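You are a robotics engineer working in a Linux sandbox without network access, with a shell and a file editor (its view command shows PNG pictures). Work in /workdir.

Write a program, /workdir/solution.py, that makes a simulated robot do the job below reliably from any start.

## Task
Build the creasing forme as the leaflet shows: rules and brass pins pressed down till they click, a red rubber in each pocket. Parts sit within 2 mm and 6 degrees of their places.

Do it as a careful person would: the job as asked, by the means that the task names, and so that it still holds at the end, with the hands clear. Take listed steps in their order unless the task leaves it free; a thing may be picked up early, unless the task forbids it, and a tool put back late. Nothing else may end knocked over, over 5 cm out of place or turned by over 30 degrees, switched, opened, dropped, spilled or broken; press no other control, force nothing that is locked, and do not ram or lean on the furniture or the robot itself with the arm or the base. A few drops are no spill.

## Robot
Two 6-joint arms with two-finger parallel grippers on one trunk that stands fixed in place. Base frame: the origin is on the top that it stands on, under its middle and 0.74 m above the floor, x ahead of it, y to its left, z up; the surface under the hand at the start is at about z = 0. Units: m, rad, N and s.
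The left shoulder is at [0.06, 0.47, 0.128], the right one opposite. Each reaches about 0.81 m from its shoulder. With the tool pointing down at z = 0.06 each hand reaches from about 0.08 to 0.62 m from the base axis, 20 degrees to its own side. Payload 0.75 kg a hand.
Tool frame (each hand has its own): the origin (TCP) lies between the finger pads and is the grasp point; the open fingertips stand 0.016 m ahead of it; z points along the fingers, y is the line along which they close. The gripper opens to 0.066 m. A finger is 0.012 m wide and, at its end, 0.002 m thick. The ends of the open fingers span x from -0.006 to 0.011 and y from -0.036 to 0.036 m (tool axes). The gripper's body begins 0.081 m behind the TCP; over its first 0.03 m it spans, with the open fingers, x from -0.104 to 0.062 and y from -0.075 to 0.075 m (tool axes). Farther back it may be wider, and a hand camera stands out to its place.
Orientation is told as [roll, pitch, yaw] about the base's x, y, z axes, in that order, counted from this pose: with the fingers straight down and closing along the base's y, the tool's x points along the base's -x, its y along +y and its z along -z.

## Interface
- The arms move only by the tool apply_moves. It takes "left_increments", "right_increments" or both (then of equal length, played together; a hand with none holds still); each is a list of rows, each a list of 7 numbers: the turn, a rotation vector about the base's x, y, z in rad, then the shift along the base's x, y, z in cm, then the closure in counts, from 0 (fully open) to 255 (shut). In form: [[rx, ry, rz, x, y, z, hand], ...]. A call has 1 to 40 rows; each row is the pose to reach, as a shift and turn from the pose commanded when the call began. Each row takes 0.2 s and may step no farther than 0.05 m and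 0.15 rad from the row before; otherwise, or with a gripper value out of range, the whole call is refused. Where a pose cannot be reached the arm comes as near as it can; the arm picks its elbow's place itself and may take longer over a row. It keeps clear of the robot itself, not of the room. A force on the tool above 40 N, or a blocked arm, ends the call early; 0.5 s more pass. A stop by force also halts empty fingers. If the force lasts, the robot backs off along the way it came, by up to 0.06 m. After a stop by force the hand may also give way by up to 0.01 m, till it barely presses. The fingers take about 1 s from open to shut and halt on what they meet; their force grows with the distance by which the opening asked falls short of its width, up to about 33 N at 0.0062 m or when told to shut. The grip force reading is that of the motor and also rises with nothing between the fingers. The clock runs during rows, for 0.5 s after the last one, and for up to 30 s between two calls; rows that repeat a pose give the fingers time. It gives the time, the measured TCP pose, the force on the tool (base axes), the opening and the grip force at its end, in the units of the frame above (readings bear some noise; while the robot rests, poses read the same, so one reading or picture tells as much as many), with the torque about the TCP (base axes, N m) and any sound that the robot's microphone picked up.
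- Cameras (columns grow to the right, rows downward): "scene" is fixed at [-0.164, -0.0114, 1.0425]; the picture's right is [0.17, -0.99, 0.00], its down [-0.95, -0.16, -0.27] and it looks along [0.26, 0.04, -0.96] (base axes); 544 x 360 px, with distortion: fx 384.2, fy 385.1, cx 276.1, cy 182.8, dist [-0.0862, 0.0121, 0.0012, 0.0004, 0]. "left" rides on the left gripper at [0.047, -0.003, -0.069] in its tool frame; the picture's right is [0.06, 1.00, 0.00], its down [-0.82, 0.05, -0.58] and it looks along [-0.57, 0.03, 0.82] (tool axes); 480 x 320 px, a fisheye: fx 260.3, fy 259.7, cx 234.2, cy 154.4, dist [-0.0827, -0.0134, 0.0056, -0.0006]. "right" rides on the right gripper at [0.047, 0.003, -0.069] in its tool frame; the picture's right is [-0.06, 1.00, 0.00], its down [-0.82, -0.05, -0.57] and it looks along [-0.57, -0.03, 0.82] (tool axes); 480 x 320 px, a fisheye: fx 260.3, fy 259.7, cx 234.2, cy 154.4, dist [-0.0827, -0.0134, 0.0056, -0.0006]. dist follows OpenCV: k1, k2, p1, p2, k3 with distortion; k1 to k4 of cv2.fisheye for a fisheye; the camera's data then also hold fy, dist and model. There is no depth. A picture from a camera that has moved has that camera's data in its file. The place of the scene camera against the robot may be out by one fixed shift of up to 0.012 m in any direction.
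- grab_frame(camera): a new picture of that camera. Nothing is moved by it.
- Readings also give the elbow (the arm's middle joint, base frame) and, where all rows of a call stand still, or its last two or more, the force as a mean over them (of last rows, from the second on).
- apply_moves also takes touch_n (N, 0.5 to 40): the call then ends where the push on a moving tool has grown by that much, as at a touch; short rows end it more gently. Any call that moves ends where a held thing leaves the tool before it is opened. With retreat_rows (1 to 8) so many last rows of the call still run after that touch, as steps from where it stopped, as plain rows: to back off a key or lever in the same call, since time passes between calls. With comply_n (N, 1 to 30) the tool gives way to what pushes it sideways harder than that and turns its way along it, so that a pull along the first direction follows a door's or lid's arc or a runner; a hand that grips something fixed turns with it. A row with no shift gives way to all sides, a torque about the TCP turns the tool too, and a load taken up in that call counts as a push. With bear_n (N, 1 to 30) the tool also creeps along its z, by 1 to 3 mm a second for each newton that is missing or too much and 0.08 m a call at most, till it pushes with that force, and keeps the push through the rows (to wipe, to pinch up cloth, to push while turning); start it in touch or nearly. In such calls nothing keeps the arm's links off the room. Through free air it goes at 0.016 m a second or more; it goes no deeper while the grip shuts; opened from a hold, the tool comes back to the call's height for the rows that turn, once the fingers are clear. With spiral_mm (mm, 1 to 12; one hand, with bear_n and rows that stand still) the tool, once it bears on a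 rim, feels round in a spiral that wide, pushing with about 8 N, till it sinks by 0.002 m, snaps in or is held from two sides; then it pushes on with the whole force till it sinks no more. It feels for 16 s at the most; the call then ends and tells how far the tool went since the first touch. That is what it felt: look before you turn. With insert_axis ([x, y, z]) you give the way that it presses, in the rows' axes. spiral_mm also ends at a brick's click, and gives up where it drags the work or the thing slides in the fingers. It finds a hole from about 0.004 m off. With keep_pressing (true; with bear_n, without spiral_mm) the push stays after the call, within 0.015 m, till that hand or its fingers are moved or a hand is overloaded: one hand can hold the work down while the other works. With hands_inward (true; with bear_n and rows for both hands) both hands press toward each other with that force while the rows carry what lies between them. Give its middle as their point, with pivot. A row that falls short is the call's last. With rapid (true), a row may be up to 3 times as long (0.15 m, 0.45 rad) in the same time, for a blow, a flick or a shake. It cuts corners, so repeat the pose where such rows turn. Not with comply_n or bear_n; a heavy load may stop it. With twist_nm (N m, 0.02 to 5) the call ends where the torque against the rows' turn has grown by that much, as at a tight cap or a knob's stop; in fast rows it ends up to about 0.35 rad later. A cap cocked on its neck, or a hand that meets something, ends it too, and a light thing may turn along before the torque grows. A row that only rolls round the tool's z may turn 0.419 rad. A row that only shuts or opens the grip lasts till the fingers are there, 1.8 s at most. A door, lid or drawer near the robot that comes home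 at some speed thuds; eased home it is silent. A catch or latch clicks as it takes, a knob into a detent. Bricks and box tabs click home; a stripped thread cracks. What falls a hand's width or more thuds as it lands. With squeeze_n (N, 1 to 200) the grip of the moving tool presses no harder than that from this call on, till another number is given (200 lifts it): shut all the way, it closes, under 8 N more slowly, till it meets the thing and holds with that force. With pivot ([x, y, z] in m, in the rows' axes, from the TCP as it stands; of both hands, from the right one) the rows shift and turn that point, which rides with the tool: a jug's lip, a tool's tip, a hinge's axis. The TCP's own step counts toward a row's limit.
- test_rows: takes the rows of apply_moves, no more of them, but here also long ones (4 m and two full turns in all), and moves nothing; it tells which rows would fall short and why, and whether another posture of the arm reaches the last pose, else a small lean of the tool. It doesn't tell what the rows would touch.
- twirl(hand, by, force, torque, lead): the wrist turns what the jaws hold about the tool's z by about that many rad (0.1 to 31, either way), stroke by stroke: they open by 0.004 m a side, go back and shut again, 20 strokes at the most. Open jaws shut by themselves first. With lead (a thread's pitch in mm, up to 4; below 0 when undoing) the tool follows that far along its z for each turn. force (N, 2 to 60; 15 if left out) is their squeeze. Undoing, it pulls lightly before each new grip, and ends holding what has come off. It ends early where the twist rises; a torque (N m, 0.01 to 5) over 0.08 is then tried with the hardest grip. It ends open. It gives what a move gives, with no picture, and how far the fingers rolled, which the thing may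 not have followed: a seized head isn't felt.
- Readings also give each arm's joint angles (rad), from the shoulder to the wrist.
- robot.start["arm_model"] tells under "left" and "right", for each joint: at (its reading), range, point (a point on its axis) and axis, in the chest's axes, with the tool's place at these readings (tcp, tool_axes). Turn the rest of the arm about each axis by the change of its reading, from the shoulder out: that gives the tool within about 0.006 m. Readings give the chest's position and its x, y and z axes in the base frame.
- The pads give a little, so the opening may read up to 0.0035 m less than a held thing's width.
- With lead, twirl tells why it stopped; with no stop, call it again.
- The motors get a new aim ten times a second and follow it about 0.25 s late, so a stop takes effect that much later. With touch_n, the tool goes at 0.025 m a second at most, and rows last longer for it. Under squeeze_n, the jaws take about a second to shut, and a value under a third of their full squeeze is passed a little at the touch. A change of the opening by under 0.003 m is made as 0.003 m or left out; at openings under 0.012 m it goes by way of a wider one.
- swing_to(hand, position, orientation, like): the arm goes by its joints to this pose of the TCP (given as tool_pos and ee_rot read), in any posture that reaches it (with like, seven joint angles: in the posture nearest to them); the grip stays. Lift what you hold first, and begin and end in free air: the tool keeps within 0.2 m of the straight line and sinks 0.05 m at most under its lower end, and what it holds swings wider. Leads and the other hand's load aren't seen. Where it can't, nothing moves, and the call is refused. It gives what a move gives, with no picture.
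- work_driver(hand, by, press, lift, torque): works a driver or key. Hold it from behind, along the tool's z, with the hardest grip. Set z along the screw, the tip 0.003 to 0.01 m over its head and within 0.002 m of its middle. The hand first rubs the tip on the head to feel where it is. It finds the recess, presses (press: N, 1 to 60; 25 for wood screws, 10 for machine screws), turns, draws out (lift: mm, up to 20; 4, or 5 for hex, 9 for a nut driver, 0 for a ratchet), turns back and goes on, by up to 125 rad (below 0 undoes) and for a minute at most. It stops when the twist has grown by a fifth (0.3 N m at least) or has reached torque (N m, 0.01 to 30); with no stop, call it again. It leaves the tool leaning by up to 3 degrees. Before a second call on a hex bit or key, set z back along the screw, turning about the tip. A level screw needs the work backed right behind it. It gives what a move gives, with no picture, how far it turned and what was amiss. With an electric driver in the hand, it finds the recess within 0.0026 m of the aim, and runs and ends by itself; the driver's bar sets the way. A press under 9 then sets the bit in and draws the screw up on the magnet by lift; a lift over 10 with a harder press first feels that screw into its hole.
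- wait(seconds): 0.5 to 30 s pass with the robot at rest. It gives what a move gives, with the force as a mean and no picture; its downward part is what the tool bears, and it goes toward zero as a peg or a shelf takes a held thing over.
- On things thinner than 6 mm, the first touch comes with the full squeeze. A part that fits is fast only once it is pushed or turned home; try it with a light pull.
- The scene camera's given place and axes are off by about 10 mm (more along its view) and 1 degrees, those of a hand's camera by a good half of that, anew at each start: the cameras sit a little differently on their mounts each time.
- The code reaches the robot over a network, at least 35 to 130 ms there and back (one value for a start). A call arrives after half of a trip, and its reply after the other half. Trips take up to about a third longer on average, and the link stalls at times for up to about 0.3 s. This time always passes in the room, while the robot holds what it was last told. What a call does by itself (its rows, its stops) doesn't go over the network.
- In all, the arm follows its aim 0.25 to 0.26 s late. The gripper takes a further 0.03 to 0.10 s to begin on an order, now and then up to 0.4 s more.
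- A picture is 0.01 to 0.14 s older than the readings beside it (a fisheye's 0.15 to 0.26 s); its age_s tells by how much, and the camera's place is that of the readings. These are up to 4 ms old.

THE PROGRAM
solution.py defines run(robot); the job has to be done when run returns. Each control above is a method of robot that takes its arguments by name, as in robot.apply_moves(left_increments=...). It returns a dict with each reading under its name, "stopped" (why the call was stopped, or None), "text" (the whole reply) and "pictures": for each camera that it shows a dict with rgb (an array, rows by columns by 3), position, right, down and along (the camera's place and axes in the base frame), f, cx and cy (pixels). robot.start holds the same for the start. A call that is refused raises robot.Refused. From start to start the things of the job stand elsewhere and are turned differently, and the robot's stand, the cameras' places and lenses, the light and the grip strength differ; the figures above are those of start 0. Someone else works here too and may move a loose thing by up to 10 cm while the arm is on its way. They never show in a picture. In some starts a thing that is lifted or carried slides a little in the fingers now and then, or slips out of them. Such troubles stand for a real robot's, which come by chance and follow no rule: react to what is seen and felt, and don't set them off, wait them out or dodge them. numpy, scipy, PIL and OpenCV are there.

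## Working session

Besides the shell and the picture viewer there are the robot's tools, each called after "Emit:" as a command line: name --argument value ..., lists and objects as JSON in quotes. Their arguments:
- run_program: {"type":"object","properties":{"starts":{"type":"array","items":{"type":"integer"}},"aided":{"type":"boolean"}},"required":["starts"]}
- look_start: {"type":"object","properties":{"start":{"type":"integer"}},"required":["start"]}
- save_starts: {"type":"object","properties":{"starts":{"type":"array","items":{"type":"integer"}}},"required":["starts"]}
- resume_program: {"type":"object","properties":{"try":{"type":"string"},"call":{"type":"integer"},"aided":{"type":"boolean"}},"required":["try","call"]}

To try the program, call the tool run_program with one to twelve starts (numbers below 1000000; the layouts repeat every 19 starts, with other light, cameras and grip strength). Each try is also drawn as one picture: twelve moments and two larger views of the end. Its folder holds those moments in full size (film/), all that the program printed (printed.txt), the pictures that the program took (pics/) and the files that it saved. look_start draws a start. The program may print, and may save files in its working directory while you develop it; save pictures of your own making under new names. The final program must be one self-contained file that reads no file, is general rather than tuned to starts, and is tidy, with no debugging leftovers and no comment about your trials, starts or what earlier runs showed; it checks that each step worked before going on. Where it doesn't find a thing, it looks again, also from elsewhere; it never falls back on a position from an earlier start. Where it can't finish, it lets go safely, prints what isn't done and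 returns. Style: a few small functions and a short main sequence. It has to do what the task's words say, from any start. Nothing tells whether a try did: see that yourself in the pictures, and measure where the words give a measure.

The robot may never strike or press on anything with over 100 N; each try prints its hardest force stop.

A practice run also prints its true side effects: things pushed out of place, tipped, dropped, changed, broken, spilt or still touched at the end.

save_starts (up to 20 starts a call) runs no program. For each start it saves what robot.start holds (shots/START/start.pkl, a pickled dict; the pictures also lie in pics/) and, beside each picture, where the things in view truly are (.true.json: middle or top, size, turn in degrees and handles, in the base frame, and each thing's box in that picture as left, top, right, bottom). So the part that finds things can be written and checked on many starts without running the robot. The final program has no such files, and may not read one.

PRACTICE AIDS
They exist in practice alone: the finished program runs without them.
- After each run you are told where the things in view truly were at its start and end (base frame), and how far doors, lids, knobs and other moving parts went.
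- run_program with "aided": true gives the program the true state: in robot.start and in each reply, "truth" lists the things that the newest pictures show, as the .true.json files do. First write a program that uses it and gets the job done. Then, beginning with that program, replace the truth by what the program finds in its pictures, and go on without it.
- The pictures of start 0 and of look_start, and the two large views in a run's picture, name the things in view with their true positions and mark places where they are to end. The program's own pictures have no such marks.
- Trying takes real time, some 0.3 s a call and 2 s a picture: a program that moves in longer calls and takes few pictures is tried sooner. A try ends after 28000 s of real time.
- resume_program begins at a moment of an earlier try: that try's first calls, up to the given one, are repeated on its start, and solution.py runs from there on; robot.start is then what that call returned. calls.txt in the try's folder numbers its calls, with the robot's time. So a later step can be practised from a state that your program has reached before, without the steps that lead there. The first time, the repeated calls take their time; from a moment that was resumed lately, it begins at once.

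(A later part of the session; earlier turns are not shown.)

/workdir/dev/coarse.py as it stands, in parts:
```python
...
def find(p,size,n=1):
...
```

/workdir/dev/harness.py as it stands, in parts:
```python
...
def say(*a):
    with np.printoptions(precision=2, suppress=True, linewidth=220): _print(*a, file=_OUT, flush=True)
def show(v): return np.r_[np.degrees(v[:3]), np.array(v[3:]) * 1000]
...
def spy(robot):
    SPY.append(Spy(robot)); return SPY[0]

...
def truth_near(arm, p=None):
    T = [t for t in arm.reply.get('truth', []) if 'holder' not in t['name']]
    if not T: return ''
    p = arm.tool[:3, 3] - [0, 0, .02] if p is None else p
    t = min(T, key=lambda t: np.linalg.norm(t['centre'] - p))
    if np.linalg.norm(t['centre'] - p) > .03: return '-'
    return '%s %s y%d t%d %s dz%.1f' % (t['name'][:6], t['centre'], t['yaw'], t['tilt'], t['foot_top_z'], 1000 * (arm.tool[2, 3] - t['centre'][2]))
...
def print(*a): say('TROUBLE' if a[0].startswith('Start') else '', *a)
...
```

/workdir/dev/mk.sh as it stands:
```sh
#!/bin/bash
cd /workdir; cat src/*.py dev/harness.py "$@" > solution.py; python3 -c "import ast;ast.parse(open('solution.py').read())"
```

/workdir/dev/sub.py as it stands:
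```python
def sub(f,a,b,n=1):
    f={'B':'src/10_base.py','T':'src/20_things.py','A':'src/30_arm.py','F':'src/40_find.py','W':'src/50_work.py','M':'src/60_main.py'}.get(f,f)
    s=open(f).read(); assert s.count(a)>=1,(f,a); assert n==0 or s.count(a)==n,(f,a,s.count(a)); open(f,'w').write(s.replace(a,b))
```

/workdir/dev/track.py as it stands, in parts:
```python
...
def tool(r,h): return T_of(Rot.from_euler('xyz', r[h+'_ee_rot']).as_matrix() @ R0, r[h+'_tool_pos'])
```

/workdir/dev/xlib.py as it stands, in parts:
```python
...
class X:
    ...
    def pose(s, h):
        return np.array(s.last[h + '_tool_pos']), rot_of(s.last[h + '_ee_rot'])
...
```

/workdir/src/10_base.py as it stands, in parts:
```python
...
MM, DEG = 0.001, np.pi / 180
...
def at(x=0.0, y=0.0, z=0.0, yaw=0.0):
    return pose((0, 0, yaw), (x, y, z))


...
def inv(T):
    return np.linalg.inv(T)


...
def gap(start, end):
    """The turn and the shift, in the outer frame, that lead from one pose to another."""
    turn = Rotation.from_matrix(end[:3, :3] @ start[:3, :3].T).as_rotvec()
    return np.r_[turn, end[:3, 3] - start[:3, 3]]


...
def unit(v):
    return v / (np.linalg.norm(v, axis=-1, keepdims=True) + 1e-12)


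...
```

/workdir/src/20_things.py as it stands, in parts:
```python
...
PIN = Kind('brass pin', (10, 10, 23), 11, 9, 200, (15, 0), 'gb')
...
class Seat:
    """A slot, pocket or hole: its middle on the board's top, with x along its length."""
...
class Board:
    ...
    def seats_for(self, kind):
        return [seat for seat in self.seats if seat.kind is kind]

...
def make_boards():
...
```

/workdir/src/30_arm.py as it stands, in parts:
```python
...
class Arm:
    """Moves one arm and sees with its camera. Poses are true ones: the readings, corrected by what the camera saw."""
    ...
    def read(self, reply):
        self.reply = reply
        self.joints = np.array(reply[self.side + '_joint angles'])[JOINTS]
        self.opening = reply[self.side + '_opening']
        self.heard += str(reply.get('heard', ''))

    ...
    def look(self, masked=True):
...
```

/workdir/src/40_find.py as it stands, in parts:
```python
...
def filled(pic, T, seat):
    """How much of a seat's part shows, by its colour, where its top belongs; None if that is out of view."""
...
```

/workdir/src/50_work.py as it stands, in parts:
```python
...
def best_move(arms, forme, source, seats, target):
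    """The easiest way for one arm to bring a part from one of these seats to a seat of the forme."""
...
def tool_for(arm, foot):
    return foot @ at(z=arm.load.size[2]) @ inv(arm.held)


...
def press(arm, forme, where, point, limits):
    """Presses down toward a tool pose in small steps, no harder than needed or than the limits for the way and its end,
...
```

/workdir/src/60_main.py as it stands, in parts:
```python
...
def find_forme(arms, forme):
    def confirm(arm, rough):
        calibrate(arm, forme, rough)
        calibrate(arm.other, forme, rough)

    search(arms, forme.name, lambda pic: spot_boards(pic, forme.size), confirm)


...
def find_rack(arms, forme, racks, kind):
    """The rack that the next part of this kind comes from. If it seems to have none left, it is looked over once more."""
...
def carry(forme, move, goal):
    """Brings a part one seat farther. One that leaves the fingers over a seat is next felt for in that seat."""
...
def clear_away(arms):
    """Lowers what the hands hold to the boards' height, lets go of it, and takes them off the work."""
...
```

```bash
cd /workdir && f=runs/044_start953/out.txt; n=$(grep -n '^brass pin' $f | head -1 | cut -d: -f1); sed -n "$n,\$p" $f | grep -v -E 'sight|stage|checkpoint|no brass pin can' | cut -c1-135 | awk '!/ push / || ++k%3==0' | head -130
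```

```text
brass pin [('right', 0.0, 0, array([-85., -88.]))] False 384.3
  closed brass pin [-0.32 -0.53  0.43 -0.76  0.09 -0.22] opening 0.0085
  tamp [-0.05 -0.09 -0.21  0.73  1.2   0.23] brass  [0.249, -0.045, 0.029] y68 t1 [0.017, 0.04] dz19.8
  raw swing 1.5
  hold 0.752 0.2 0.0 brass  [0.251, -0.046, 0.052] y68 t1 [0.04, 0.064] dz20.4
  off [ 0.    0.44  0.   -1.06  0.    0.02]
  enter 0 2 [0. 1.] q2 1.46 miss
      push 5.3 high 10.6 [-6.2, -11.5, 6.7]  brass  [0.262, -0.046, 0.028] y69 t6 [0.016, 0.041] dz19.2
  pushed 8.5 left 10.6  brass  [0.262, -0.046, 0.028] y69 t7 [0.016, 0.041] dz19.7
  failed the brass pin does not go down
  tamp [-0.19  0.12  0.07 -0.76  0.6  -0.95] brass  [0.249, -0.047, 0.029] y70 t10 [0.017, 0.041] dz19.2
  raw swing 7.5
  hold 0.626 -0.2 7.5 brass  [0.25, -0.047, 0.052] y70 t10 [0.04, 0.065] dz19.2
  off [ 0.   -6.94  0.   -0.32  0.   -0.87]
  enter 1 2 [0. 1.] q2 1.61 miss
      push 3.1 high 10.5 [5.7, 13.2, 0.1]  brass  [0.263, -0.046, 0.028] y71 t8 [0.016, 0.04] dz18.7
  pushed 8.5 left 10.2  brass  [0.263, -0.046, 0.028] y70 t8 [0.016, 0.04] dz19.5
  failed the brass pin does not go down
  tamp [ 0.48  0.07 -0.45 -0.82  0.53 -0.5 ] brass  [0.249, -0.047, 0.029] y70 t9 [0.017, 0.041] dz18.7
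  raw swing 6.0
  hold 0.349 -1.6 0.0 brass  [0.251, -0.047, 0.052] y70 t8 [0.04, 0.064] dz19.2
  off [ 0.   -6.87  0.    1.3   0.   -1.36]
  enter 2 2 [ 0. -1.] q2 1.57 miss
      push 1.5 high 9.4 [7.1, 16.3, -2.5]  -
      push 5.3 high 8.1 [1.5, 7.9, 9.2]  brass  [0.264, -0.044, 0.025] y70 t9 [0.013, 0.038] dz18.9
  pushed 8.5 left 7.8  brass  [0.264, -0.044, 0.025] y70 t9 [0.013, 0.037] dz19.0
  failed the brass pin does not go down
  tamp [ 0.19 -0.32  0.19 -0.42  0.43 -0.31] brass  [0.25, -0.046, 0.029] y70 t13 [0.017, 0.042] dz17.9
  raw swing -10.5
  hold 0.518 -3.4 -10.5 brass  [0.252, -0.047, 0.052] y70 t13 [0.039, 0.064] dz17.5
  off [ 0.    3.31  0.    3.84  0.   -2.31]
  tamp [-0.07 -0.39  0.2  -0.2   1.48 -0.11] brass  [0.25, -0.043, 0.029] y71 t26 [0.016, 0.042] dz16.9
  closed brass pin [ 0.11  0.33 -0.06  0.1  -0.16  0.46] opening 0.0
  failed the brass pin was not gripped
LOST? 0.0  (array([ 0.24, -0.04,  0.05]), [])
TROUBLE Starting afresh: the brass pin was not gripped.
brass pin [('left', 1.0, 10, array([100., -88.]))] True 1020.4
  closed brass pin [-0.42 -0.01 -0.41 -0.59  3.16 -4.72] opening 0.0
  failed the brass pin was not gripped
TROUBLE Starting afresh: the brass pin was not gripped.
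brass pin [('right', 0.0, 0, array([-85., -88.]))] False 1151.5
  closed brass pin [ 0.18 -0.18  0.01 -1.28 -0.33 -0.73] opening 0.0085
  tamp [ 0.05 -0.57 -0.46  0.08  0.45  0.44] -
  raw swing 1.5
  hold 0.729 0.6 0.0 -
  off [ 0.   -0.39  0.   -2.05  0.   -0.31]
  enter 0 2 [0. 1.] q2 1.49 miss
      push 3.1 high 10.5 [5.7, 17.1, 1.2]  -
  pushed 8.5 left 9.9  -
  failed the brass pin does not go down
  tamp [ 0.12  0.03  0.31 -0.93  0.38 -0.76] -
  raw swing 6.0
  hold 0.417 -1.4 0.0 -
  off [ 0.   -0.36  0.   -0.64  0.   -1.07]
  enter 1 2 [0. 1.] q2 1.48 miss
      push 1.5 high 8.5 [-5.6, -11.9, 2.7]  -
      push 5.3 high 7.9 [2.1, 6.4, 11.9]  -
  pushed 8.5 left 7.4  -
  failed the brass pin does not go down
  tamp [ 0.07  0.01  0.44 -0.48  0.43 -0.06] -
  raw swing 7.5
  hold 0.578 1.0 7.5 -
  off [ 0.   -7.85  0.   -1.11  0.   -1.23]
  enter 2 2 [ 0. -1.] q2 1.60 miss
      push 3.1 high 10.4 [8.2, 15.4, -2.4]  -
  pushed 8.5 left 10.4  -
  failed the brass pin does not go down
  tamp [-0.22  0.07  0.   -0.4   0.41 -1.05] -
  raw swing 1.5
  hold 0.61 -0.4 0.0 -
  off [ 0.   -7.78  0.   -0.69  0.   -2.27]
  tamp [-0.18 -0.33 -0.1  -0.14  0.08 -0.36] -
  closed brass pin [-0.41  0.42  0.01 -0.36  0.33  0.15] opening 0.0087
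  raw swing 0.0
  hold 0.761 -1.0 0.0 -
  enter 3 2 [0. 1.] q2 1.47 miss
      push 1.5 high 8.3 [-3.5, -5.9, 3.2]  -
      push 3.1 high 6.5 [-4.0, -5.1, 6.3]  -
  pushed 3.1 left 2.3  -
  placed 3  -
brass pin [('left', 1.0, 10, array([100., -88.]))] True 1170.9
  closed brass pin [-0.43 -0.33 -0.29 -0.04  0.14 -0.19] opening 0.0087
  tamp [ 0.02  0.12  0.09 -2.16 -0.62 -1.77] -
  raw swing 0.0
  hold 0.625 -1.8 0.0 -
  off [ 0.    0.44  0.    1.77  0.   -1.96]
  enter 0 2 [0. 1.] q2 2.01 miss
      push 1.5 high 9.8 [7.2, -11.5, -1.7]  -
      push 3.1 high 6.5 [4.1, -4.0, 9.7]  -
      push 3.1 high 3.7 [0.8, 1.1, 9.6]  -
      push 8.5 high 1.7 [4.4, -4.3, 12.2]  -
      push 19.0 high 0.9 [5.8, -8.0, 19.0]  -
  pushed 19.0 left 0.9  -
  placed 0  -
  home 0 left
      push 3.1 high 8.5 [0.1, -0.9, 11.2]  -
    * 1387.8 heard: snap
  pushed 3.1 left 7.2 snap -
brass pin [('right', 0.0, 0, array([-85., -88.]))] False 1321.6
  closed brass pin [-0.05 -0.28 -0.02  0.28  0.33  0.48] opening 0.0085
  tamp [ 0.06  0.14  0.09 -0.52  1.23 -0.79] -
  raw swing 0.0
  hold 0.753 0.2 0.0 -
  off [ 0.    0.42  0.    0.08  0.   -0.31]
  enter 0 2 [0. 1.] q2 1.45 miss
      push 1.5 high 6.4 [6.4, 15.6, -0.1]  -
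      push 5.3 high 4.5 [-3.7, -3.7, 10.5]  -
  pushed 5.3 left 3.3  -
  placed 0  -
brass pin [('left', 1.0, 10, array([119.,  18.]))] True 1394.2
  closed brass pin [ 0.51 -0.13  0.15  0.17  0.04  0.73] opening 0.0087
  tamp [-0.03  0.22 -0.06 -2.6   0.66 -1.67] -
  raw swing 0.0
  hold 0.575 -0.2 0.0 brass  [0.142, 0.16, 0.051] y20 t0 [0.04, 0.063] dz19.7
  off [ 0.    0.35  0.    0.27  0.   -0.91]
  enter 0 2 [0. 1.] q2 2.24 miss
      push 3.1 high 8.2 [4.9, -9.9, -0.9]  -
      push 5.3 high 4.6 [2.4, 1.1, 11.4]  -
    * 1482.1 heard: snap
      push 5.5 high 0.7 [0.5, -2.0, 13.8] snap -
  pushed 5.5 left 0.7 snap -
  placed 0 snap -
survey rack of long rules 305 0.99 0.86 [   0.85   -0.31   58.21  144.68 -243.23   21.03]
survey rack of long rules 306 0.99 0.86 [   0.78   -0.16   58.23  145.08 -244.05   20.82]
survey rack of long rules 303 0.98 0.84 [   0.94   -0.27   58.16  144.69 -243.4    20.61]
survey rack of long rules 306 0.98 0.86 [   0.77   -0.21   58.2   144.61 -243.61   20.79]
survey rack of long rules 308 1.00 0.90 [   0.93   -0.22   58.21  145.13 -244.26   20.11]
survey rack of long rules 309 1.00 0.84 [   0.87   -0.18   58.21  144.51 -244.36   20.04]
survey rack of long rules 308 0.99 0.86 [   0.81   -0.14   58.19  144.46 -244.33   20.27]
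survey rack of long rules 311 0.99 0.86 [   0.86   -0.17   58.2   144.61 -244.54   20.44]
```

```bash
cd /workdir && f=runs/044_start959/out.txt; n=$(grep -n 'LOST' $f | head -1 | cut -d: -f1); sed -n "$((n+62)),\$p" $f | grep -v -E 'sight|stage| push ' | cut -c1-170 | head -24; grep -n '^medium' $f | cut -c1-120; grep 'LOST' $f | cut -c1-500
```

```text
    * 557.1 heard: snap
  pushed 5.5 left -0.3 snap medium [0.09, -0.02, 0.017] y-90 t0 [0.005, 0.028] dz18.6
  placed 0 snap medium [0.09, -0.02, 0.017] y-90 t0 [0.005, 0.028] dz64.8
checkpoint 513
fallen medium rule 45 0.36 [ -0.15  -0.41  28.89  30.8  -30.88  -2.78]
fallen medium rule 39 0.32 [ -0.3    0.11 116.26  50.28  18.54   5.91]
fallen medium rule 37 0.37 [  0.11  -0.26   3.29  27.46 -31.86  24.19]
  failed no fallen medium rule is where one seemed to be
survey rack of short rules 295 0.84 0.91 [  -0.09   -0.31 -100.    210.69 -267.77   20.86]
  failed no medium rule can be brought to its place
TROUBLE Starting afresh: no medium rule can be brought to its place.
checkpoint 526
fallen medium rule 49 0.39 [ -0.32  -0.21  27.03  31.39 -30.07  -3.03]
fallen medium rule 37 0.29 [ -0.06  -0.09 129.43  55.93  16.21  20.66]
fallen medium rule 35 0.33 [  0.12  -0.35   2.22  28.33 -31.11  22.64]
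  failed no fallen medium rule is where one seemed to be
survey rack of short rules 279 0.80 0.94 [  -0.47   -0.28  -99.98  210.37 -268.01   20.61]
  failed no medium rule can be brought to its place
TROUBLE Starting afresh: no medium rule can be brought to its place.
checkpoint 539
fallen medium rule 39 0.32 [ -0.13  -0.06 122.03  52.79  19.96  18.66]
fallen medium rule 35 0.34 [  0.    -0.35   4.24  29.2  -30.64  22.38]
  failed no fallen medium rule is where one seemed to be
survey rack of short rules 286 0.82 0.94 [  -0.43   -0.27 -100.03  210.6  -268.14   20.55]
182:medium rule [('right', 2.4, 10, array([-70.,  85.]))] True 268.1
238:medium rule [('right', 1.6, 10, array([-70.,  47.]))] True 334.0
335:medium rule [('right', 1.3, 0, array([ 30., -85.]))] True 428.2
364:medium rule [('right', 0.5, 0, array([ 30., -85.]))] True 488.6
377:medium rule [('right', 1.7, 10, array([ 30., -85.]))] True 515.6
LOST? 0.0  (array([ 0.09, -0.02,  0.08]), [([0.26, 0.08, 0.017], -90.0, 0, [0.005, 0.028]), ([0.222, 0.08, 0.017], -90.0, 0, [0.005, 0.028]), ([0.223, -0.233, 0.022], -98.0, 5, [0.01, 0.033]), ([0.259, -0.238, 0.022], -98.0, 10, [0.01, 0.033])])
```

```bash
cd /workdir && cat > dev/pstat.py <<'EOF'
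import re,sys,glob,collections
tot=collections.Counter(); by=collections.defaultdict(collections.Counter)
for pat in sys.argv[1:]:
  for f in sorted(glob.glob(f'runs/{pat}_start*/out.txt')):
    kind=None; row=[]
    for l in open(f):
        m=re.match(r"(long rule|medium rule|short rule|rubber|brass pin) \[\('(\w+)', ([\d.]+), (-?\d+), array\(\[(.*)\]\)",l)
        if m:
            kind=m[1]; 
            if kind=='brass pin': row.append(' | '+m[2][0]+m[4]+'@'+m[5].split(',')[0].strip(' .')+' ')
        m=re.match(r"  enter (\d)",l)
        if m: by[kind]['enter']+=1; att=m[1]
        m=re.match(r"  failed (.*)",l)
        if m and kind:
            k=re.sub(r'the (long rule|medium rule|short rule|rubber|brass pin) ','',m[1])[:28]; by[kind][k]+=1
            if kind=='brass pin' and 'can be brought' not in l: row.append('D' if 'go down' in l else 'S' if 'sink' in l else 'O' if 'slid' in l else '?')
        m=re.match(r"  placed (\d)",l)
        if m:
            by[kind]['placed%s'%m[1]]+=1
            if kind=='brass pin': row.append('+' if 'snap' in l else '.')
    print(f.split('/')[1],''.join(row))
for k,v in by.items(): print(k,dict(v))
EOF
python3 dev/pstat.py 037 044; f=runs/044_start967/out.txt; n=$(grep -n 'LOST' $f | head -1 | cut -d: -f1); sed -n "$((n-3)),$((n+150))p" $f | grep -v -E 'sight|stage| push |tamp|hold|off|checkp' | cut -c1-130 | head -24
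```

```text
037_start404  | r35@119 . | l20@100 . | r35@119 . | r20@-85 O.
037_start587  | l20@100 . | l20@119 . | l20@-85 .
037_start763  | r0@-85 . | l10@100 . | r0@-85 . | l10@119 . | r0@-85 .
037_start765  | r35@119 . | l20@100 S. | r35@119 DD?. | r20@-85 .
037_start768  | l20@119 . | r0@100 + | l20@119 . | l10@-85 .
037_start769  | l10@100 S. | l20@119 + | l0@-85 +
037_start770  | l20@100 . | l20@119 . | l10@-85 +
037_start772  | r10@100 . | r0@119 + | r0@-85 +
037_start773  | r10@100 . | r0@119 . | r0@-85 +
037_start774  | r10@100 . | l0@100 . | r0@119 + | r0@-85 +
037_start775 
037_start776  | l20@100 . | l20@119 . | l0@-85 +
044_start951  | l20@100 . | l20@119 + | l10@-85 +
044_start953  | r0@-85 DDD? | l10@100 ? | r0@-85 DDD. | l10@100 . | r0@-85 . | l10@119 +
044_start955  | r35@119 . | l20@100 . | r35@119 . | l0@119 . | r20@-85 +
044_start958  | l20@119 . | r0@100 . | l20@119 . | l10@-85 .
044_start959 
044_start960  | l28@100 . | l20@119 OS+ | l10@-85 .
044_start962  | r10@100 . | l0@100 . | l0@100 D. | l0@100 . | r0@119 + | r0@-85 .
044_start963  | r10@100 + | r0@119 SDD+ | r0@-85 SS.
044_start964  | r10@100 + | r0@119 . | r0@-85 +
044_start965  | l20@100 ? | l20@100 + | l20@119 D?? | l0@-85 +
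044_start966  | l0@-85 DS. | r10@100 . | l20@119 . | l0@-85 DDSSSS.
044_start967  | l28@100 . | r0@100 . | r0@100 . | l20@119 . | l20@-85 .
long rule {'enter': 124, 'the corner slid over the sea': 16, 'the corner does not sink int': 5, 'placed3': 3, 'placed0': 86, 'placed1': 10, 'does not go down': 2, 'stopped in row 17 (left hand': 1, 'no long rule can be brought ': 14, 'placed2': 2, 'stopped in row 7 (left hand)': 1}
medium rule {'enter': 154, 'placed0': 74, 'the corner does not sink int': 18, 'the corner slid over the sea': 34, 'placed3': 4, 'the arm fell short': 13, 'stopped in row 3 (right hand': 2, 'placed2': 2, 'placed1': 13, 'placed4': 2, 'placed5': 2, 'does not go down': 1, 'stopped in row 6 (right hand': 1, 'is no longer held': 1, 'was not gripped': 1, 'no fallen medium rule is whe': 15, 'no medium rule can be brough': 14, 'stopped in row 5 (right hand': 1, 'the rack of short rules was ': 1}
short rule {'enter': 125, 'the corner does not sink int': 22, 'placed1': 10, 'placed0': 76, 'does not go down': 3, 'placed2': 4, 'the corner slid over the sea': 6, 'stopped in row 1 (left hand)': 1, 'placed4': 1, 'placed3': 3}
rubber {'enter': 101, 'placed0': 93, 'the corner does not sink int': 3, 'placed1': 4, 'the arm fell short': 5, 'stopped in row 10 (left hand': 1, 'was not seen': 4, 'does not go down': 1}
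brass pin {'enter': 109, 'placed0': 71, 'the corner slid over the sea': 2, 'placed1': 4, 'the corner does not sink int': 11, 'does not go down': 15, 'cannot be tilted at its seat': 1, 'placed3': 3, 'was not gripped': 3, 'no brass pin can be brought ': 13, 'placed2': 3, 'stopped in row 6 (left hand)': 1, 'is no longer held': 1}
  closed long rule [ 0.2   0.24  0.21 -0.39 -0.08 -0.22] opening 0.0017
    * 148.8 stopped in row 7 (left hand): the held thing left the tool; the commanded pose is now the measured one
  failed stopped in row 7 (left hand): the held thing left the tool; the commanded pose is now the measured one
LOST? 0.0  (array([0.17, 0.03, 0.09]), [([0.116, 0.317, 0.022], -99.0, 0, [0.01, 0.033]), ([0.175, -0.05, 0.017], -90.0, 0, [0.005
TROUBLE Starting afresh: stopped in row 7 (left hand): the held thing left the tool; the commanded pose is now the measured one.
fallen long rule 137 0.98 [  0.21  -1.68   4.47 141.83  95.06  19.7 ]
  pushed 8.5 left 26.0  long c [0.145, 0.096, 0.018] y91 t90 [0.017, 0.02] dz16.3
  closed long rule [-0. -0.  0.  0. -0. -0.] opening 0.0223
  up 0.0223 long c [0.144, 0.095, 0.117] y-35 t90 [0.116, 0.119] dz17.3
  taking [1.22 0.11 1.96 0.66 0.37 0.76] long c [0.18, 0.02, 0.125] y-89 t136 [0.115, 0.135] dz16.3
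  closed long rule [ 0.26  0.28  0.12 -0.48 -0.05  0.9 ] opening 0.0017
  handed 0.0017 long c [0.18, 0.021, 0.126] y-90 t136 [0.116, 0.135] dz15.1
long rule [('right', 2.6, 0, array([0., 0.]))] True 201.1
  enter 0 4 [-1 -1] q2 1.64 miss
  pushed 19.5 left -0.0  long c [0.175, 0.01, 0.017] y-90 t180 [0.005, 0.028] dz19.4
  placed 0  long c [0.175, 0.01, 0.017] y-90 t180 [0.005, 0.028] dz63.2
  home 0 left
  pushed 40.5 left 1.1  long c [0.175, 0.01, 0.017] y-90 t180 [0.005, 0.028] dz28.9
  home 0.35 left
  pushed 40.5 left 1.1  long c [0.175, 0.01, 0.017] y-90 t179 [0.005, 0.028] dz29.1
  home -0.35 left
  pushed 40.5 left 0.2  -
  closed long rule [-0.02  0.03 -0.09  0.59 -0.15  0.39] opening 0.0017
  taking [1.29 0.06 2.04 0.6  0.31 0.87] long c [0.175, 0.005, 0.126] y-90 t135 [0.116, 0.136] dz7.3
```

```bash
cd /workdir && python3 - <<'EOF'
import re,glob
for f in sorted(glob.glob('runs/044_start*/out.txt')+glob.glob('runs/037_start*/out.txt')):
    t=open(f).read(); i=t.find('\nbrass pin [')
    if i<0: continue
    out=[];cur=''
    for l in t[i:].split('\n'):
        m=re.match(r'\s+push ([\d.]+) high (-?[\d.]+)',l)
        if m: cur+=' %d:%s'%(round(float(m[1])),round(float(m[2])))
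        m=re.match(r'  placed \d (\w*) .*?t(\d+) \[([\d.]+)',l)
        if m: cur+=' =>t%s z%d'%(m[2],float(m[3])*1000)
        if l.startswith('  home'): cur+='  HOME'
        if 'heard: snap' in l: cur+=' SNAP'
        if l.startswith('  enter'):
            if 'HOME' in cur and '=>' in cur: out.append(cur)
            cur=''
    if 'HOME' in cur and '=>' in cur: out.append(cur)
    for o in out: print(f[5:17].replace('start',''),o[:170])
EOF
```

```text
037_587  2:9 3:9 3:8 5:7 5:6 8:6 =>t1 z10  HOME 2:13 2:10 2:6 2:5 3:5 6:3 SNAP 6:1
037_763  2:9 2:8 2:7 2:6 3:6 3:5 3:4 5:4 8:4 =>t1 z9  HOME 2:13 2:12 SNAP 2:11
037_763  2:10 2:9 2:8 2:6 2:5 3:5 3:4 5:4 8:4 =>t1 z9  HOME 2:12 2:10 2:7 2:5 3:5 3:4 6:3 SNAP 6:1
037_763  2:7 3:7 3:6 5:5 8:5 =>t1 z10  HOME 2:12 2:11 2:11 3:10 5:10 SNAP 5:8
037_772  2:8 3:8 5:8 5:6 5:5 5:4 8:4 =>t2 z9  HOME 2:13 2:8 2:4 3:4 6:2 SNAP 6:0
044_955  2:10 2:8 2:7 2:6 3:6 3:5 5:5 6:3 9:3 9:1 13:2 20:1 =>t3 z10  HOME 2:14 2:9 2:6 3:6 5:6 8:5 SNAP 8:1
044_962  2:8 3:8 5:8 5:5 8:5 =>t1 z10  HOME 2:13 2:8 2:5 2:4 3:5 5:5 8:5 13:5
044_962  2:9 3:9 3:6 5:6 5:5 5:4 8:4 =>t3 z9  HOME 2:12 2:8 2:5 3:5 5:4 8:4 13:5
044_962  2:10 2:9 2:8 3:8 3:6 5:6 8:6 =>t3 z11  HOME 2:12 2:8 2:7 3:7 5:7 8:7 8:5 13:5
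044_962  2:10 3:9 3:8 5:7 5:6 8:6 =>t2 z10  HOME 2:12 2:7 2:5 3:5 SNAP 6:1
```

```bash
cd /workdir && f=runs/044_start966/out.txt; n=$(grep -n '^brass pin' $f | tail -1 | cut -d: -f1); sed -n "$n,\$p" $f | grep -v -E 'sight|checkpoint| push |pushed' | sed -E 's/brass +//; s/ +/ /g' | cut -c1-110 | head -64
```

```text
pin [('left', 0.0, 0, array([-85., -88.]))] True 1275.6
 closed pin [-0.14 0.2 -0.26 0.71 -0.36 0.57] opening 0.0087
 tamp [ 0.03 -0.02 0.02 -1.78 -0.75 -1.73] -
 raw swing 0.0
 hold 0.689 -0.8 0.0 -
 off [ 0. -0.22 0. 1.54 0. -1.16]
 enter 0 2 [0. 1.] q2 1.89 miss
 stage [ 0. -2.06 0.17] low 0.0 -
 stage [ 0. -1.97 -0.07] low 1.6 -
 stage [ 0. -1.92 -0.23] low 2.5 -
 stage [ 0. -1.8 -0.28] low 2.5 -
 stage [ 0. 0.31 -1.79] low 2.5 -
 failed the pin does not go down
 tamp [ 0.3 0.68 -0.32 -1.13 -0.14 1.68] -
 raw swing 4.5
 hold 0.551 0.8 0.0 -
 off [0. 0.46 0. 0.91 0. 0.5 ]
 enter 1 2 [0. 1.] q2 1.88 miss
 stage [ 0. -1.82 -1.41] low 0.0 -
 stage [ 0. -0.93 -3.8 ] low 0.0 -
 stage [ 0. 0.27 -2.02] low 0.0 -
 failed the pin does not go down
 tamp [ 0.45 0.53 -0.31 -2.16 -0.56 -0.01] -
 raw swing 4.5
 hold 0.556 0.2 0.0 -
 off [0. 0.99 0. 0.84 0. 0.48]
 enter 2 2 [ 0. -1.] q2 1.86 miss
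 stage [ 0. -1.84 -0.81] low 0.0 -
 stage [ 0. -0.1 -1.7] low 0.0 -
 stage [ 0. -0.17 2.72] low 0.0 -
 failed the corner does not sink into the seat
 tamp [-0.04 -1.26 -0.79 1.76 -0.19 3.72] -
 raw swing 10.5
 hold 0.643 3.0 10.5 -
 off [ 0. -10.77 0. -1.78 0. 3.74]
 tamp [ 0.16 -1.22 -0.73 2.07 -0.22 1.6 ] -
 closed pin [-0.19 -0.52 0.01 0.67 -0.03 -0.22] opening 0.0087
 raw swing 3.0
 hold 0.608 -1.2 0.0 -
 enter 3 2 [0. 1.] q2 1.90 miss
 stage [ 0. -2.2 0.07] low 0.0 -
 stage [ 0. -2.31 -0.93] low 1.5 -
 stage [ 0. -1.99 -0.72] low 1.5 -
 stage [ 0. -1.52 -1.03] low 2.5 -
 stage [ 0. -0.03 -0.74] low 2.5 -
 failed the corner does not sink into the seat
 tamp [-0.11 -0.68 0.09 0.99 0.17 0.2 ] -
 raw swing 19.5
 hold 0.521 1.6 19.5 -
 off [ 0. -19.66 0. 1.45 0. -0.31]
 tamp [ 0.07 -1.84 -0.06 2.74 0.43 1.11] -
 closed pin [ 0.22 -0.11 0.21 0.59 -0.08 0.26] opening 0.0084
 raw swing 4.5
 hold 0.434 -3.6 0.0 -
 enter 4 2 [0. 1.] q2 1.89 miss
 stage [ 0. -2.24 -0.77] low 0.0 -
 stage [ 0. -2.08 -0.69] low 0.0 -
 stage [ 0. -1.77 -1.7 ] low 1.4 -
 stage [ 0. 0.21 -0.5 ] low 1.4 -
 failed the corner does not sink into the seat
 tamp [ 0.3 0.17 -0.55 -1.28 1.5 -0.88] -
 raw swing 15.0
 hold 0.72 -0.2 15.0 -
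 off [ 0. -14.72 0. 5.44 0. -0.45]
```

```bash
cd /workdir && PYTHONPATH=dev python3 - <<'EOF'
from sub import sub
# a slip during the lift must not be taken for a blocked arm
sub('A', '''        except Trouble:
            if self.tool[2, 3] < 50 * MM:
                raise
''', '''        except Trouble as trouble:
            if self.tool[2, 3] < 50 * MM or 'left the tool' in str(trouble):
                raise
''')
# a part may lean in its rack
sub('M', '''            pic = arm.look()
            for seat in rack.seats_for(kind):
                seat.full = (filled(pic, inv(pic.pose) @ rack.pose[arm], seat) or 0) > 0.4
''', '''            pic = arm.look()
            for seat in rack.seats_for(kind):
                leans = [rack.pose[arm] @ at(*seat.pose[:3, 1] * lean * MM) for lean in np.arange(-4.5, 5, 1.5)]
                seat.full = any((filled(pic, inv(pic.pose) @ T, seat) or 0) > 0.4 for T in leans)
''')
sub('W', '''def press(arm, forme, where, point, limits):
    """Presses down toward a tool pose in small steps, no harder than needed or than the limits for the way and its end,
    till something clicks. Gives the height that was left. The pose and the point pressed are in the forme's frame."""
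    force, least = 1.5, np.inf
    while True:
        target = forme.pose[arm] @ where
        high = gap(target, arm.tool)[5]
        stuck, least = least - high < 0.7 * MM, min(least, high)
        down = int(least < 3.5 * MM)
        force = 1.4 * force + 1 if stuck else max(force, down * min(5.5, limits[1]))
        say('      push %.1f high %.1f' % (force, high * 1000), arm.reply[arm.side + '_ft_force'], arm.heard, truth_near(arm))
''', '''def press(arm, forme, where, point, limits, sways=()):
    """Presses down toward a tool pose in small steps, no harder than needed or than the limits for the way and its end,
    till something clicks. Gives the height that was left. The pose and the point pressed are in the forme's frame.
    Where it sticks on the way, it first shifts by each of the sways (mm, along the tool's x)."""
    force, least, sways = 1.5, np.inf, list(sways)
    while True:
        high = gap(forme.pose[arm] @ where, arm.tool)[5]
        stuck, least = least - high < 0.7 * MM, min(least, high)
        down = int(least < 3.5 * MM)
        if stuck and sways and not down and force > 3:
            where = at(*unit(where[:2, 0]) * sways.pop(0) * MM * (1 if least > 7 * MM else 0.5)) @ where
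        else:
            force = 1.4 * force + 1 if stuck else max(force, down * min(5.5, limits[1]))
        target = forme.pose[arm] @ where
        say('      push %.1f high %.1f sw %d' % (force, high * 1000, len(sways)), show(gap(at(), inv(target) @ arm.tool))[3:5], arm.heard, truth_near(arm))
''')
sub('W', '''    seat.high = press(arm, forme, tool_for(arm, mouth @ at(z=-depth)), mouth[:3, 3], limits)
''', '''    seat.high = press(arm, forme, tool_for(arm, mouth @ at(z=-depth)), mouth[:3, 3], limits, SWAYS * (arm.load is PIN))
''')
sub('W', '''DEEPEST = -4.8
''', '''DEEPEST = -4.8
SWAYS = [1.4, -2.8, -1.4, 4.2, 1.4, -2.8]
''')
EOF
cat > dev/pinab.py <<'EOF'

_enter = enter
TEST = dict(bias=0)
def enter(arm, forme, mouth, attempt):
    if not attempt:
        level = np.cross([0, 1, 0], arm.held[:3, 2])
        arm.held = at(*unit(level) * TEST['bias'] * MM) @ arm.held
    say('  ENTER', attempt, TEST['name'], TEST['bias'])
    return _enter(arm, forme, mouth, attempt)

def run(robot):
    global SWAYS
    robot = spy(robot)
    arms = [Arm(robot, side) for side in ('left', 'right')]
    arms[0].other, arms[1].other = arms[::-1]
    forme, racks = make_boards()
    find_forme(arms, forme)
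    seats, here, sways = forme.seats_for(PIN), None, list(SWAYS)
    for n in range(18):
        TEST.update(bias=(1.6, -1.6, 0)[n // 2 % 3], name='sway' if n % 2 else 'plain')
        SWAYS = sways * (n % 2)
        try:
            if here is None:
                rack = find_rack(arms, forme, racks, PIN)
                moves = [best_move(arms, forme, rack, [s for s in rack.seats_for(PIN) if s.full], t) for t in seats if not t.full]
                move = min(moves, key=lambda m: m.cost)
            else:
                moves = [best_move(arms, forme, forme, [here], t) for t in seats if not t.full]
                good = [m for m in moves if m.cost < 4]
                move = good[n // 2 % len(good)] if good else best_move(arms, forme, forme, [here], here)
            here = None
            carry(forme, move, Seat(PIN, 0, 0))
            here = next(s for s in [move.target] + seats if s.full and not s.fast) if not move.target.fast else None
            if move.target.fast: here = move.target; here.fast = False; say('CLICKED')
        except Trouble as trouble:
            print(f'Starting afresh: {trouble}.')
            clear_away(arms)
    say('END')
EOF
dev/mk.sh dev/pinab.py
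```

```text
(no output)
```

Emit:
run_program --starts '[953,966,963,962]' --aided true

```text
start 953: the program ran to its end; ended at 1157 s after 1177 calls; force stops 0; side effects: none; picture: runs/045_start953/film.png
truly, at the start (base frame, m): ejection rubber middle [0.346, 0.154, 0.009], turned 109.0 degrees; ejection rubber middle [0.243, 0.319, 0.009], turned 96.0 degrees; ejection rubber middle [0.293, 0.278, 0.009], turned 122.0 degrees; ejection rubber middle [0.185, 0.473, 0.009], turned 59.0 degrees; long creasing rule middle [0.105, -0.283, 0.022], turned 58.0 degrees; long creasing rule middle [0.125, -0.252, 0.022], turned 58.0 degrees; long creasing rule middle [0.144, -0.222, 0.022], turned 58.0 degrees; long creasing rule middle [0.163, -0.192, 0.022], turned 58.0 degrees; medium creasing rule middle [0.095, 0.236, 0.022], turned 85.0 degrees; medium creasing rule middle [0.059, 0.239, 0.022], turned 85.0 degrees; medium creasing rule middle [0.023, 0.243, 0.022], turned 85.0 degrees; medium creasing rule middle [-0.013, 0.246, 0.022], turned 85.0 degrees; short creasing rule middle [0.101, 0.31, 0.022], turned 85.0 degrees; short creasing rule middle [0.066, 0.313, 0.022], turned 85.0 degrees; short creasing rule middle [0.03, 0.316, 0.022], turned 85.0 degrees; short creasing rule middle [-0.006, 0.32, 0.022], turned 85.0 degrees
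truly, at the end (base frame, m): ejection rubber middle [0.346, 0.154, 0.009], turned 109.0 degrees; ejection rubber middle [0.243, 0.319, 0.009], turned 96.0 degrees; ejection rubber middle [0.293, 0.278, 0.009], turned 122.0 degrees; ejection rubber middle [0.185, 0.473, 0.009], turned 59.0 degrees; long creasing rule middle [0.105, -0.283, 0.022], turned 58.0 degrees; long creasing rule middle [0.125, -0.252, 0.022], turned 58.0 degrees; long creasing rule middle [0.144, -0.222, 0.022], turned 58.0 degrees; long creasing rule middle [0.163, -0.192, 0.022], turned 58.0 degrees; medium creasing rule middle [0.059, 0.239, 0.022], turned 85.0 degrees; medium creasing rule middle [0.023, 0.243, 0.022], turned 85.0 degrees; medium creasing rule middle [-0.013, 0.246, 0.022], turned 85.0 degrees; brass lay pin middle [0.175, -0.317, 0.022], turned 58.0 degrees; brass lay pin middle [0.263, 0.14, 0.021], turned 79.0 degrees; brass lay pin middle [0.223, -0.241, 0.022], turned 58.0 degrees; short rule holder middle [0.044, 0.273, 0.009], turned 85.0 degrees; tea tube middle [0.27, -0.761, 0.027], turned 88.0 degrees

start 966: the program ran to its end; ended at 1227 s after 1209 calls; force stops 0; side effects: none; picture: runs/045_start966/film.png
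truly, at the start (base frame, m): ejection rubber middle [0.025, -0.092, 0.009], turned -86.0 degrees; ejection rubber middle [0.144, -0.305, 0.009], turned -129.0 degrees; ejection rubber middle [0.069, -0.227, 0.009], turned -96.0 degrees; ejection rubber middle [0.016, -0.252, 0.009], turned -101.0 degrees; long creasing rule middle [0.261, 0.37, 0.022], turned -54.0 degrees; long creasing rule middle [0.282, 0.341, 0.022], turned -54.0 degrees; long creasing rule middle [0.304, 0.312, 0.022], turned -54.0 degrees; long creasing rule middle [0.325, 0.283, 0.022], turned -54.0 degrees; medium creasing rule middle [0.215, -0.224, 0.022], turned -89.0 degrees; medium creasing rule middle [0.251, -0.224, 0.022], turned -89.0 degrees; medium creasing rule middle [0.287, -0.223, 0.022], turned -89.0 degrees; medium creasing rule middle [0.323, -0.223, 0.022], turned -89.0 degrees; short creasing rule middle [0.216, -0.298, 0.022], turned -89.0 degrees; short creasing rule middle [0.252, -0.298, 0.022], turned -89.0 degrees; short creasing rule middle [0.288, -0.297, 0.022], turned -89.0 degrees; short creasing rule middle [0.324, -0.297, 0.022], turned -89.0 degrees
truly, at the end (base frame, m): ejection rubber middle [0.025, -0.092, 0.009], turned -86.0 degrees; ejection rubber middle [0.144, -0.305, 0.009], turned -129.0 degrees; ejection rubber middle [0.069, -0.227, 0.009], turned -96.0 degrees; ejection rubber middle [0.016, -0.252, 0.009], turned -101.0 degrees; long creasing rule middle [0.261, 0.37, 0.022], turned -54.0 degrees; long creasing rule middle [0.282, 0.341, 0.022], turned -54.0 degrees; long creasing rule middle [0.304, 0.312, 0.022], turned -54.0 degrees; long creasing rule middle [0.325, 0.282, 0.022], turned -54.0 degrees; medium creasing rule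 middle [0.287, -0.223, 0.022], turned -89.0 degrees; medium creasing rule middle [0.323, -0.223, 0.022], turned -89.0 degrees; short creasing rule middle [0.288, -0.297, 0.022], turned -89.0 degrees; short creasing rule middle [0.324, -0.297, 0.022], turned -89.0 degrees; brass lay pin middle [0.204, 0.317, 0.022], turned -54.0 degrees; brass lay pin middle [0.087, -0.09, 0.02], turned -1.0 degrees; short rule holder middle [0.27, -0.256, 0.009], turned -89.0 degrees; long rule holder middle [0.275, 0.313, 0.009], turned -54.0 degrees

start 963: the program ran to its end; ended at 1322 s after 1378 calls; force stops 0; side effects: none; picture: runs/045_start963/film.png
truly, at the start (base frame, m): ejection rubber middle [0.317, 0.09, 0.009], turned 63.0 degrees; ejection rubber middle [0.257, 0.16, 0.009], turned 99.0 degrees; ejection rubber middle [0.345, 0.254, 0.009], turned 75.0 degrees; ejection rubber middle [0.274, 0.218, 0.009], turned 123.0 degrees; long creasing rule middle [0.199, -0.356, 0.022], turned 59.0 degrees; long creasing rule middle [0.218, -0.325, 0.022], turned 59.0 degrees; long creasing rule middle [0.236, -0.294, 0.022], turned 59.0 degrees; long creasing rule middle [0.255, -0.263, 0.022], turned 59.0 degrees; medium creasing rule middle [0.16, 0.164, 0.022], turned 97.0 degrees; medium creasing rule middle [0.124, 0.16, 0.022], turned 97.0 degrees; medium creasing rule middle [0.088, 0.156, 0.022], turned 97.0 degrees; medium creasing rule middle [0.053, 0.151, 0.022], turned 97.0 degrees; short creasing rule middle [0.151, 0.238, 0.022], turned 97.0 degrees; short creasing rule middle [0.115, 0.234, 0.022], turned 97.0 degrees; short creasing rule middle [0.079, 0.229, 0.022], turned 97.0 degrees; short creasing rule middle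 [0.044, 0.225, 0.022], turned 97.0 degrees
truly, at the end (base frame, m): ejection rubber middle [0.317, 0.09, 0.009], turned 63.0 degrees; ejection rubber middle [0.257, 0.16, 0.009], turned 99.0 degrees; ejection rubber middle [0.345, 0.254, 0.009], turned 75.0 degrees; ejection rubber middle [0.274, 0.218, 0.009], turned 123.0 degrees; long creasing rule middle [0.199, -0.356, 0.022], turned 59.0 degrees; long creasing rule middle [0.218, -0.325, 0.022], turned 59.0 degrees; long creasing rule middle [0.236, -0.294, 0.022], turned 59.0 degrees; long creasing rule middle [0.255, -0.263, 0.022], turned 59.0 degrees; medium creasing rule middle [0.16, 0.164, 0.022], turned 97.0 degrees; medium creasing rule middle [0.124, 0.16, 0.022], turned 97.0 degrees; medium creasing rule middle [0.088, 0.156, 0.022], turned 97.0 degrees; medium creasing rule middle [0.053, 0.151, 0.022], turned 97.0 degrees; short creasing rule middle [0.151, 0.238, 0.022], turned 97.0 degrees; short creasing rule middle [0.115, 0.234, 0.022], turned 97.0 degrees; short creasing rule middle [0.079, 0.229, 0.022], turned 97.0 degrees; short creasing rule middle [0.044, 0.225, 0.022], turned 97.0 degrees

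start 962: the program ran to its end; ended at 1228 s after 1191 calls; force stops 0; side effects: none; picture: runs/045_start962/film.png
truly, at the start (base frame, m): ejection rubber middle [0.163, 0.119, 0.009], turned 95.0 degrees; ejection rubber middle [0.346, 0.098, 0.009], turned 52.0 degrees; ejection rubber middle [0.252, 0.139, 0.009], turned 140.0 degrees; ejection rubber middle [0.318, 0.321, 0.009], turned 100.0 degrees; long creasing rule middle [0.206, -0.371, 0.022], turned 98.0 degrees; long creasing rule middle [0.201, -0.335, 0.022], turned 98.0 degrees; long creasing rule middle [0.196, -0.3, 0.022], turned 98.0 degrees; long creasing rule middle [0.191, -0.264, 0.022], turned 98.0 degrees; medium creasing rule middle [0.194, 0.255, 0.022], turned 108.0 degrees; medium creasing rule middle [0.16, 0.244, 0.022], turned 108.0 degrees; medium creasing rule middle [0.126, 0.233, 0.022], turned 108.0 degrees; medium creasing rule middle [0.091, 0.222, 0.022], turned 108.0 degrees; short creasing rule middle [0.172, 0.326, 0.022], turned 108.0 degrees; short creasing rule middle [0.138, 0.315, 0.022], turned 108.0 degrees; short creasing rule middle [0.103, 0.304, 0.022], turned 108.0 degrees; short creasing rule middle [0.069, 0.293, 0.022], turned 108.0 degrees
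truly, at the end (base frame, m): ejection rubber middle [0.163, 0.119, 0.009], turned 95.0 degrees; ejection rubber middle [0.346, 0.098, 0.009], turned 52.0 degrees; ejection rubber middle [0.252, 0.139, 0.009], turned 140.0 degrees; ejection rubber middle [0.318, 0.321, 0.009], turned 100.0 degrees; long creasing rule middle [0.206, -0.371, 0.022], turned 98.0 degrees; long creasing rule middle [0.201, -0.335, 0.022], turned 98.0 degrees; long creasing rule middle [0.196, -0.3, 0.022], turned 98.0 degrees; long creasing rule middle [0.191, -0.264, 0.022], turned 98.0 degrees; medium creasing rule middle [0.194, 0.255, 0.022], turned 108.0 degrees; medium creasing rule middle [0.16, 0.244, 0.022], turned 108.0 degrees; medium creasing rule middle [0.126, 0.233, 0.022], turned 108.0 degrees; medium creasing rule middle [0.091, 0.222, 0.022], turned 108.0 degrees; short creasing rule middle [0.172, 0.326, 0.022], turned 108.0 degrees; short creasing rule middle [0.138, 0.315, 0.022], turned 108.0 degrees; short creasing rule middle [0.103, 0.304, 0.022], turned 108.0 degrees; short creasing rule middle [0.069, 0.293, 0.022], turned 108.0 degrees
```

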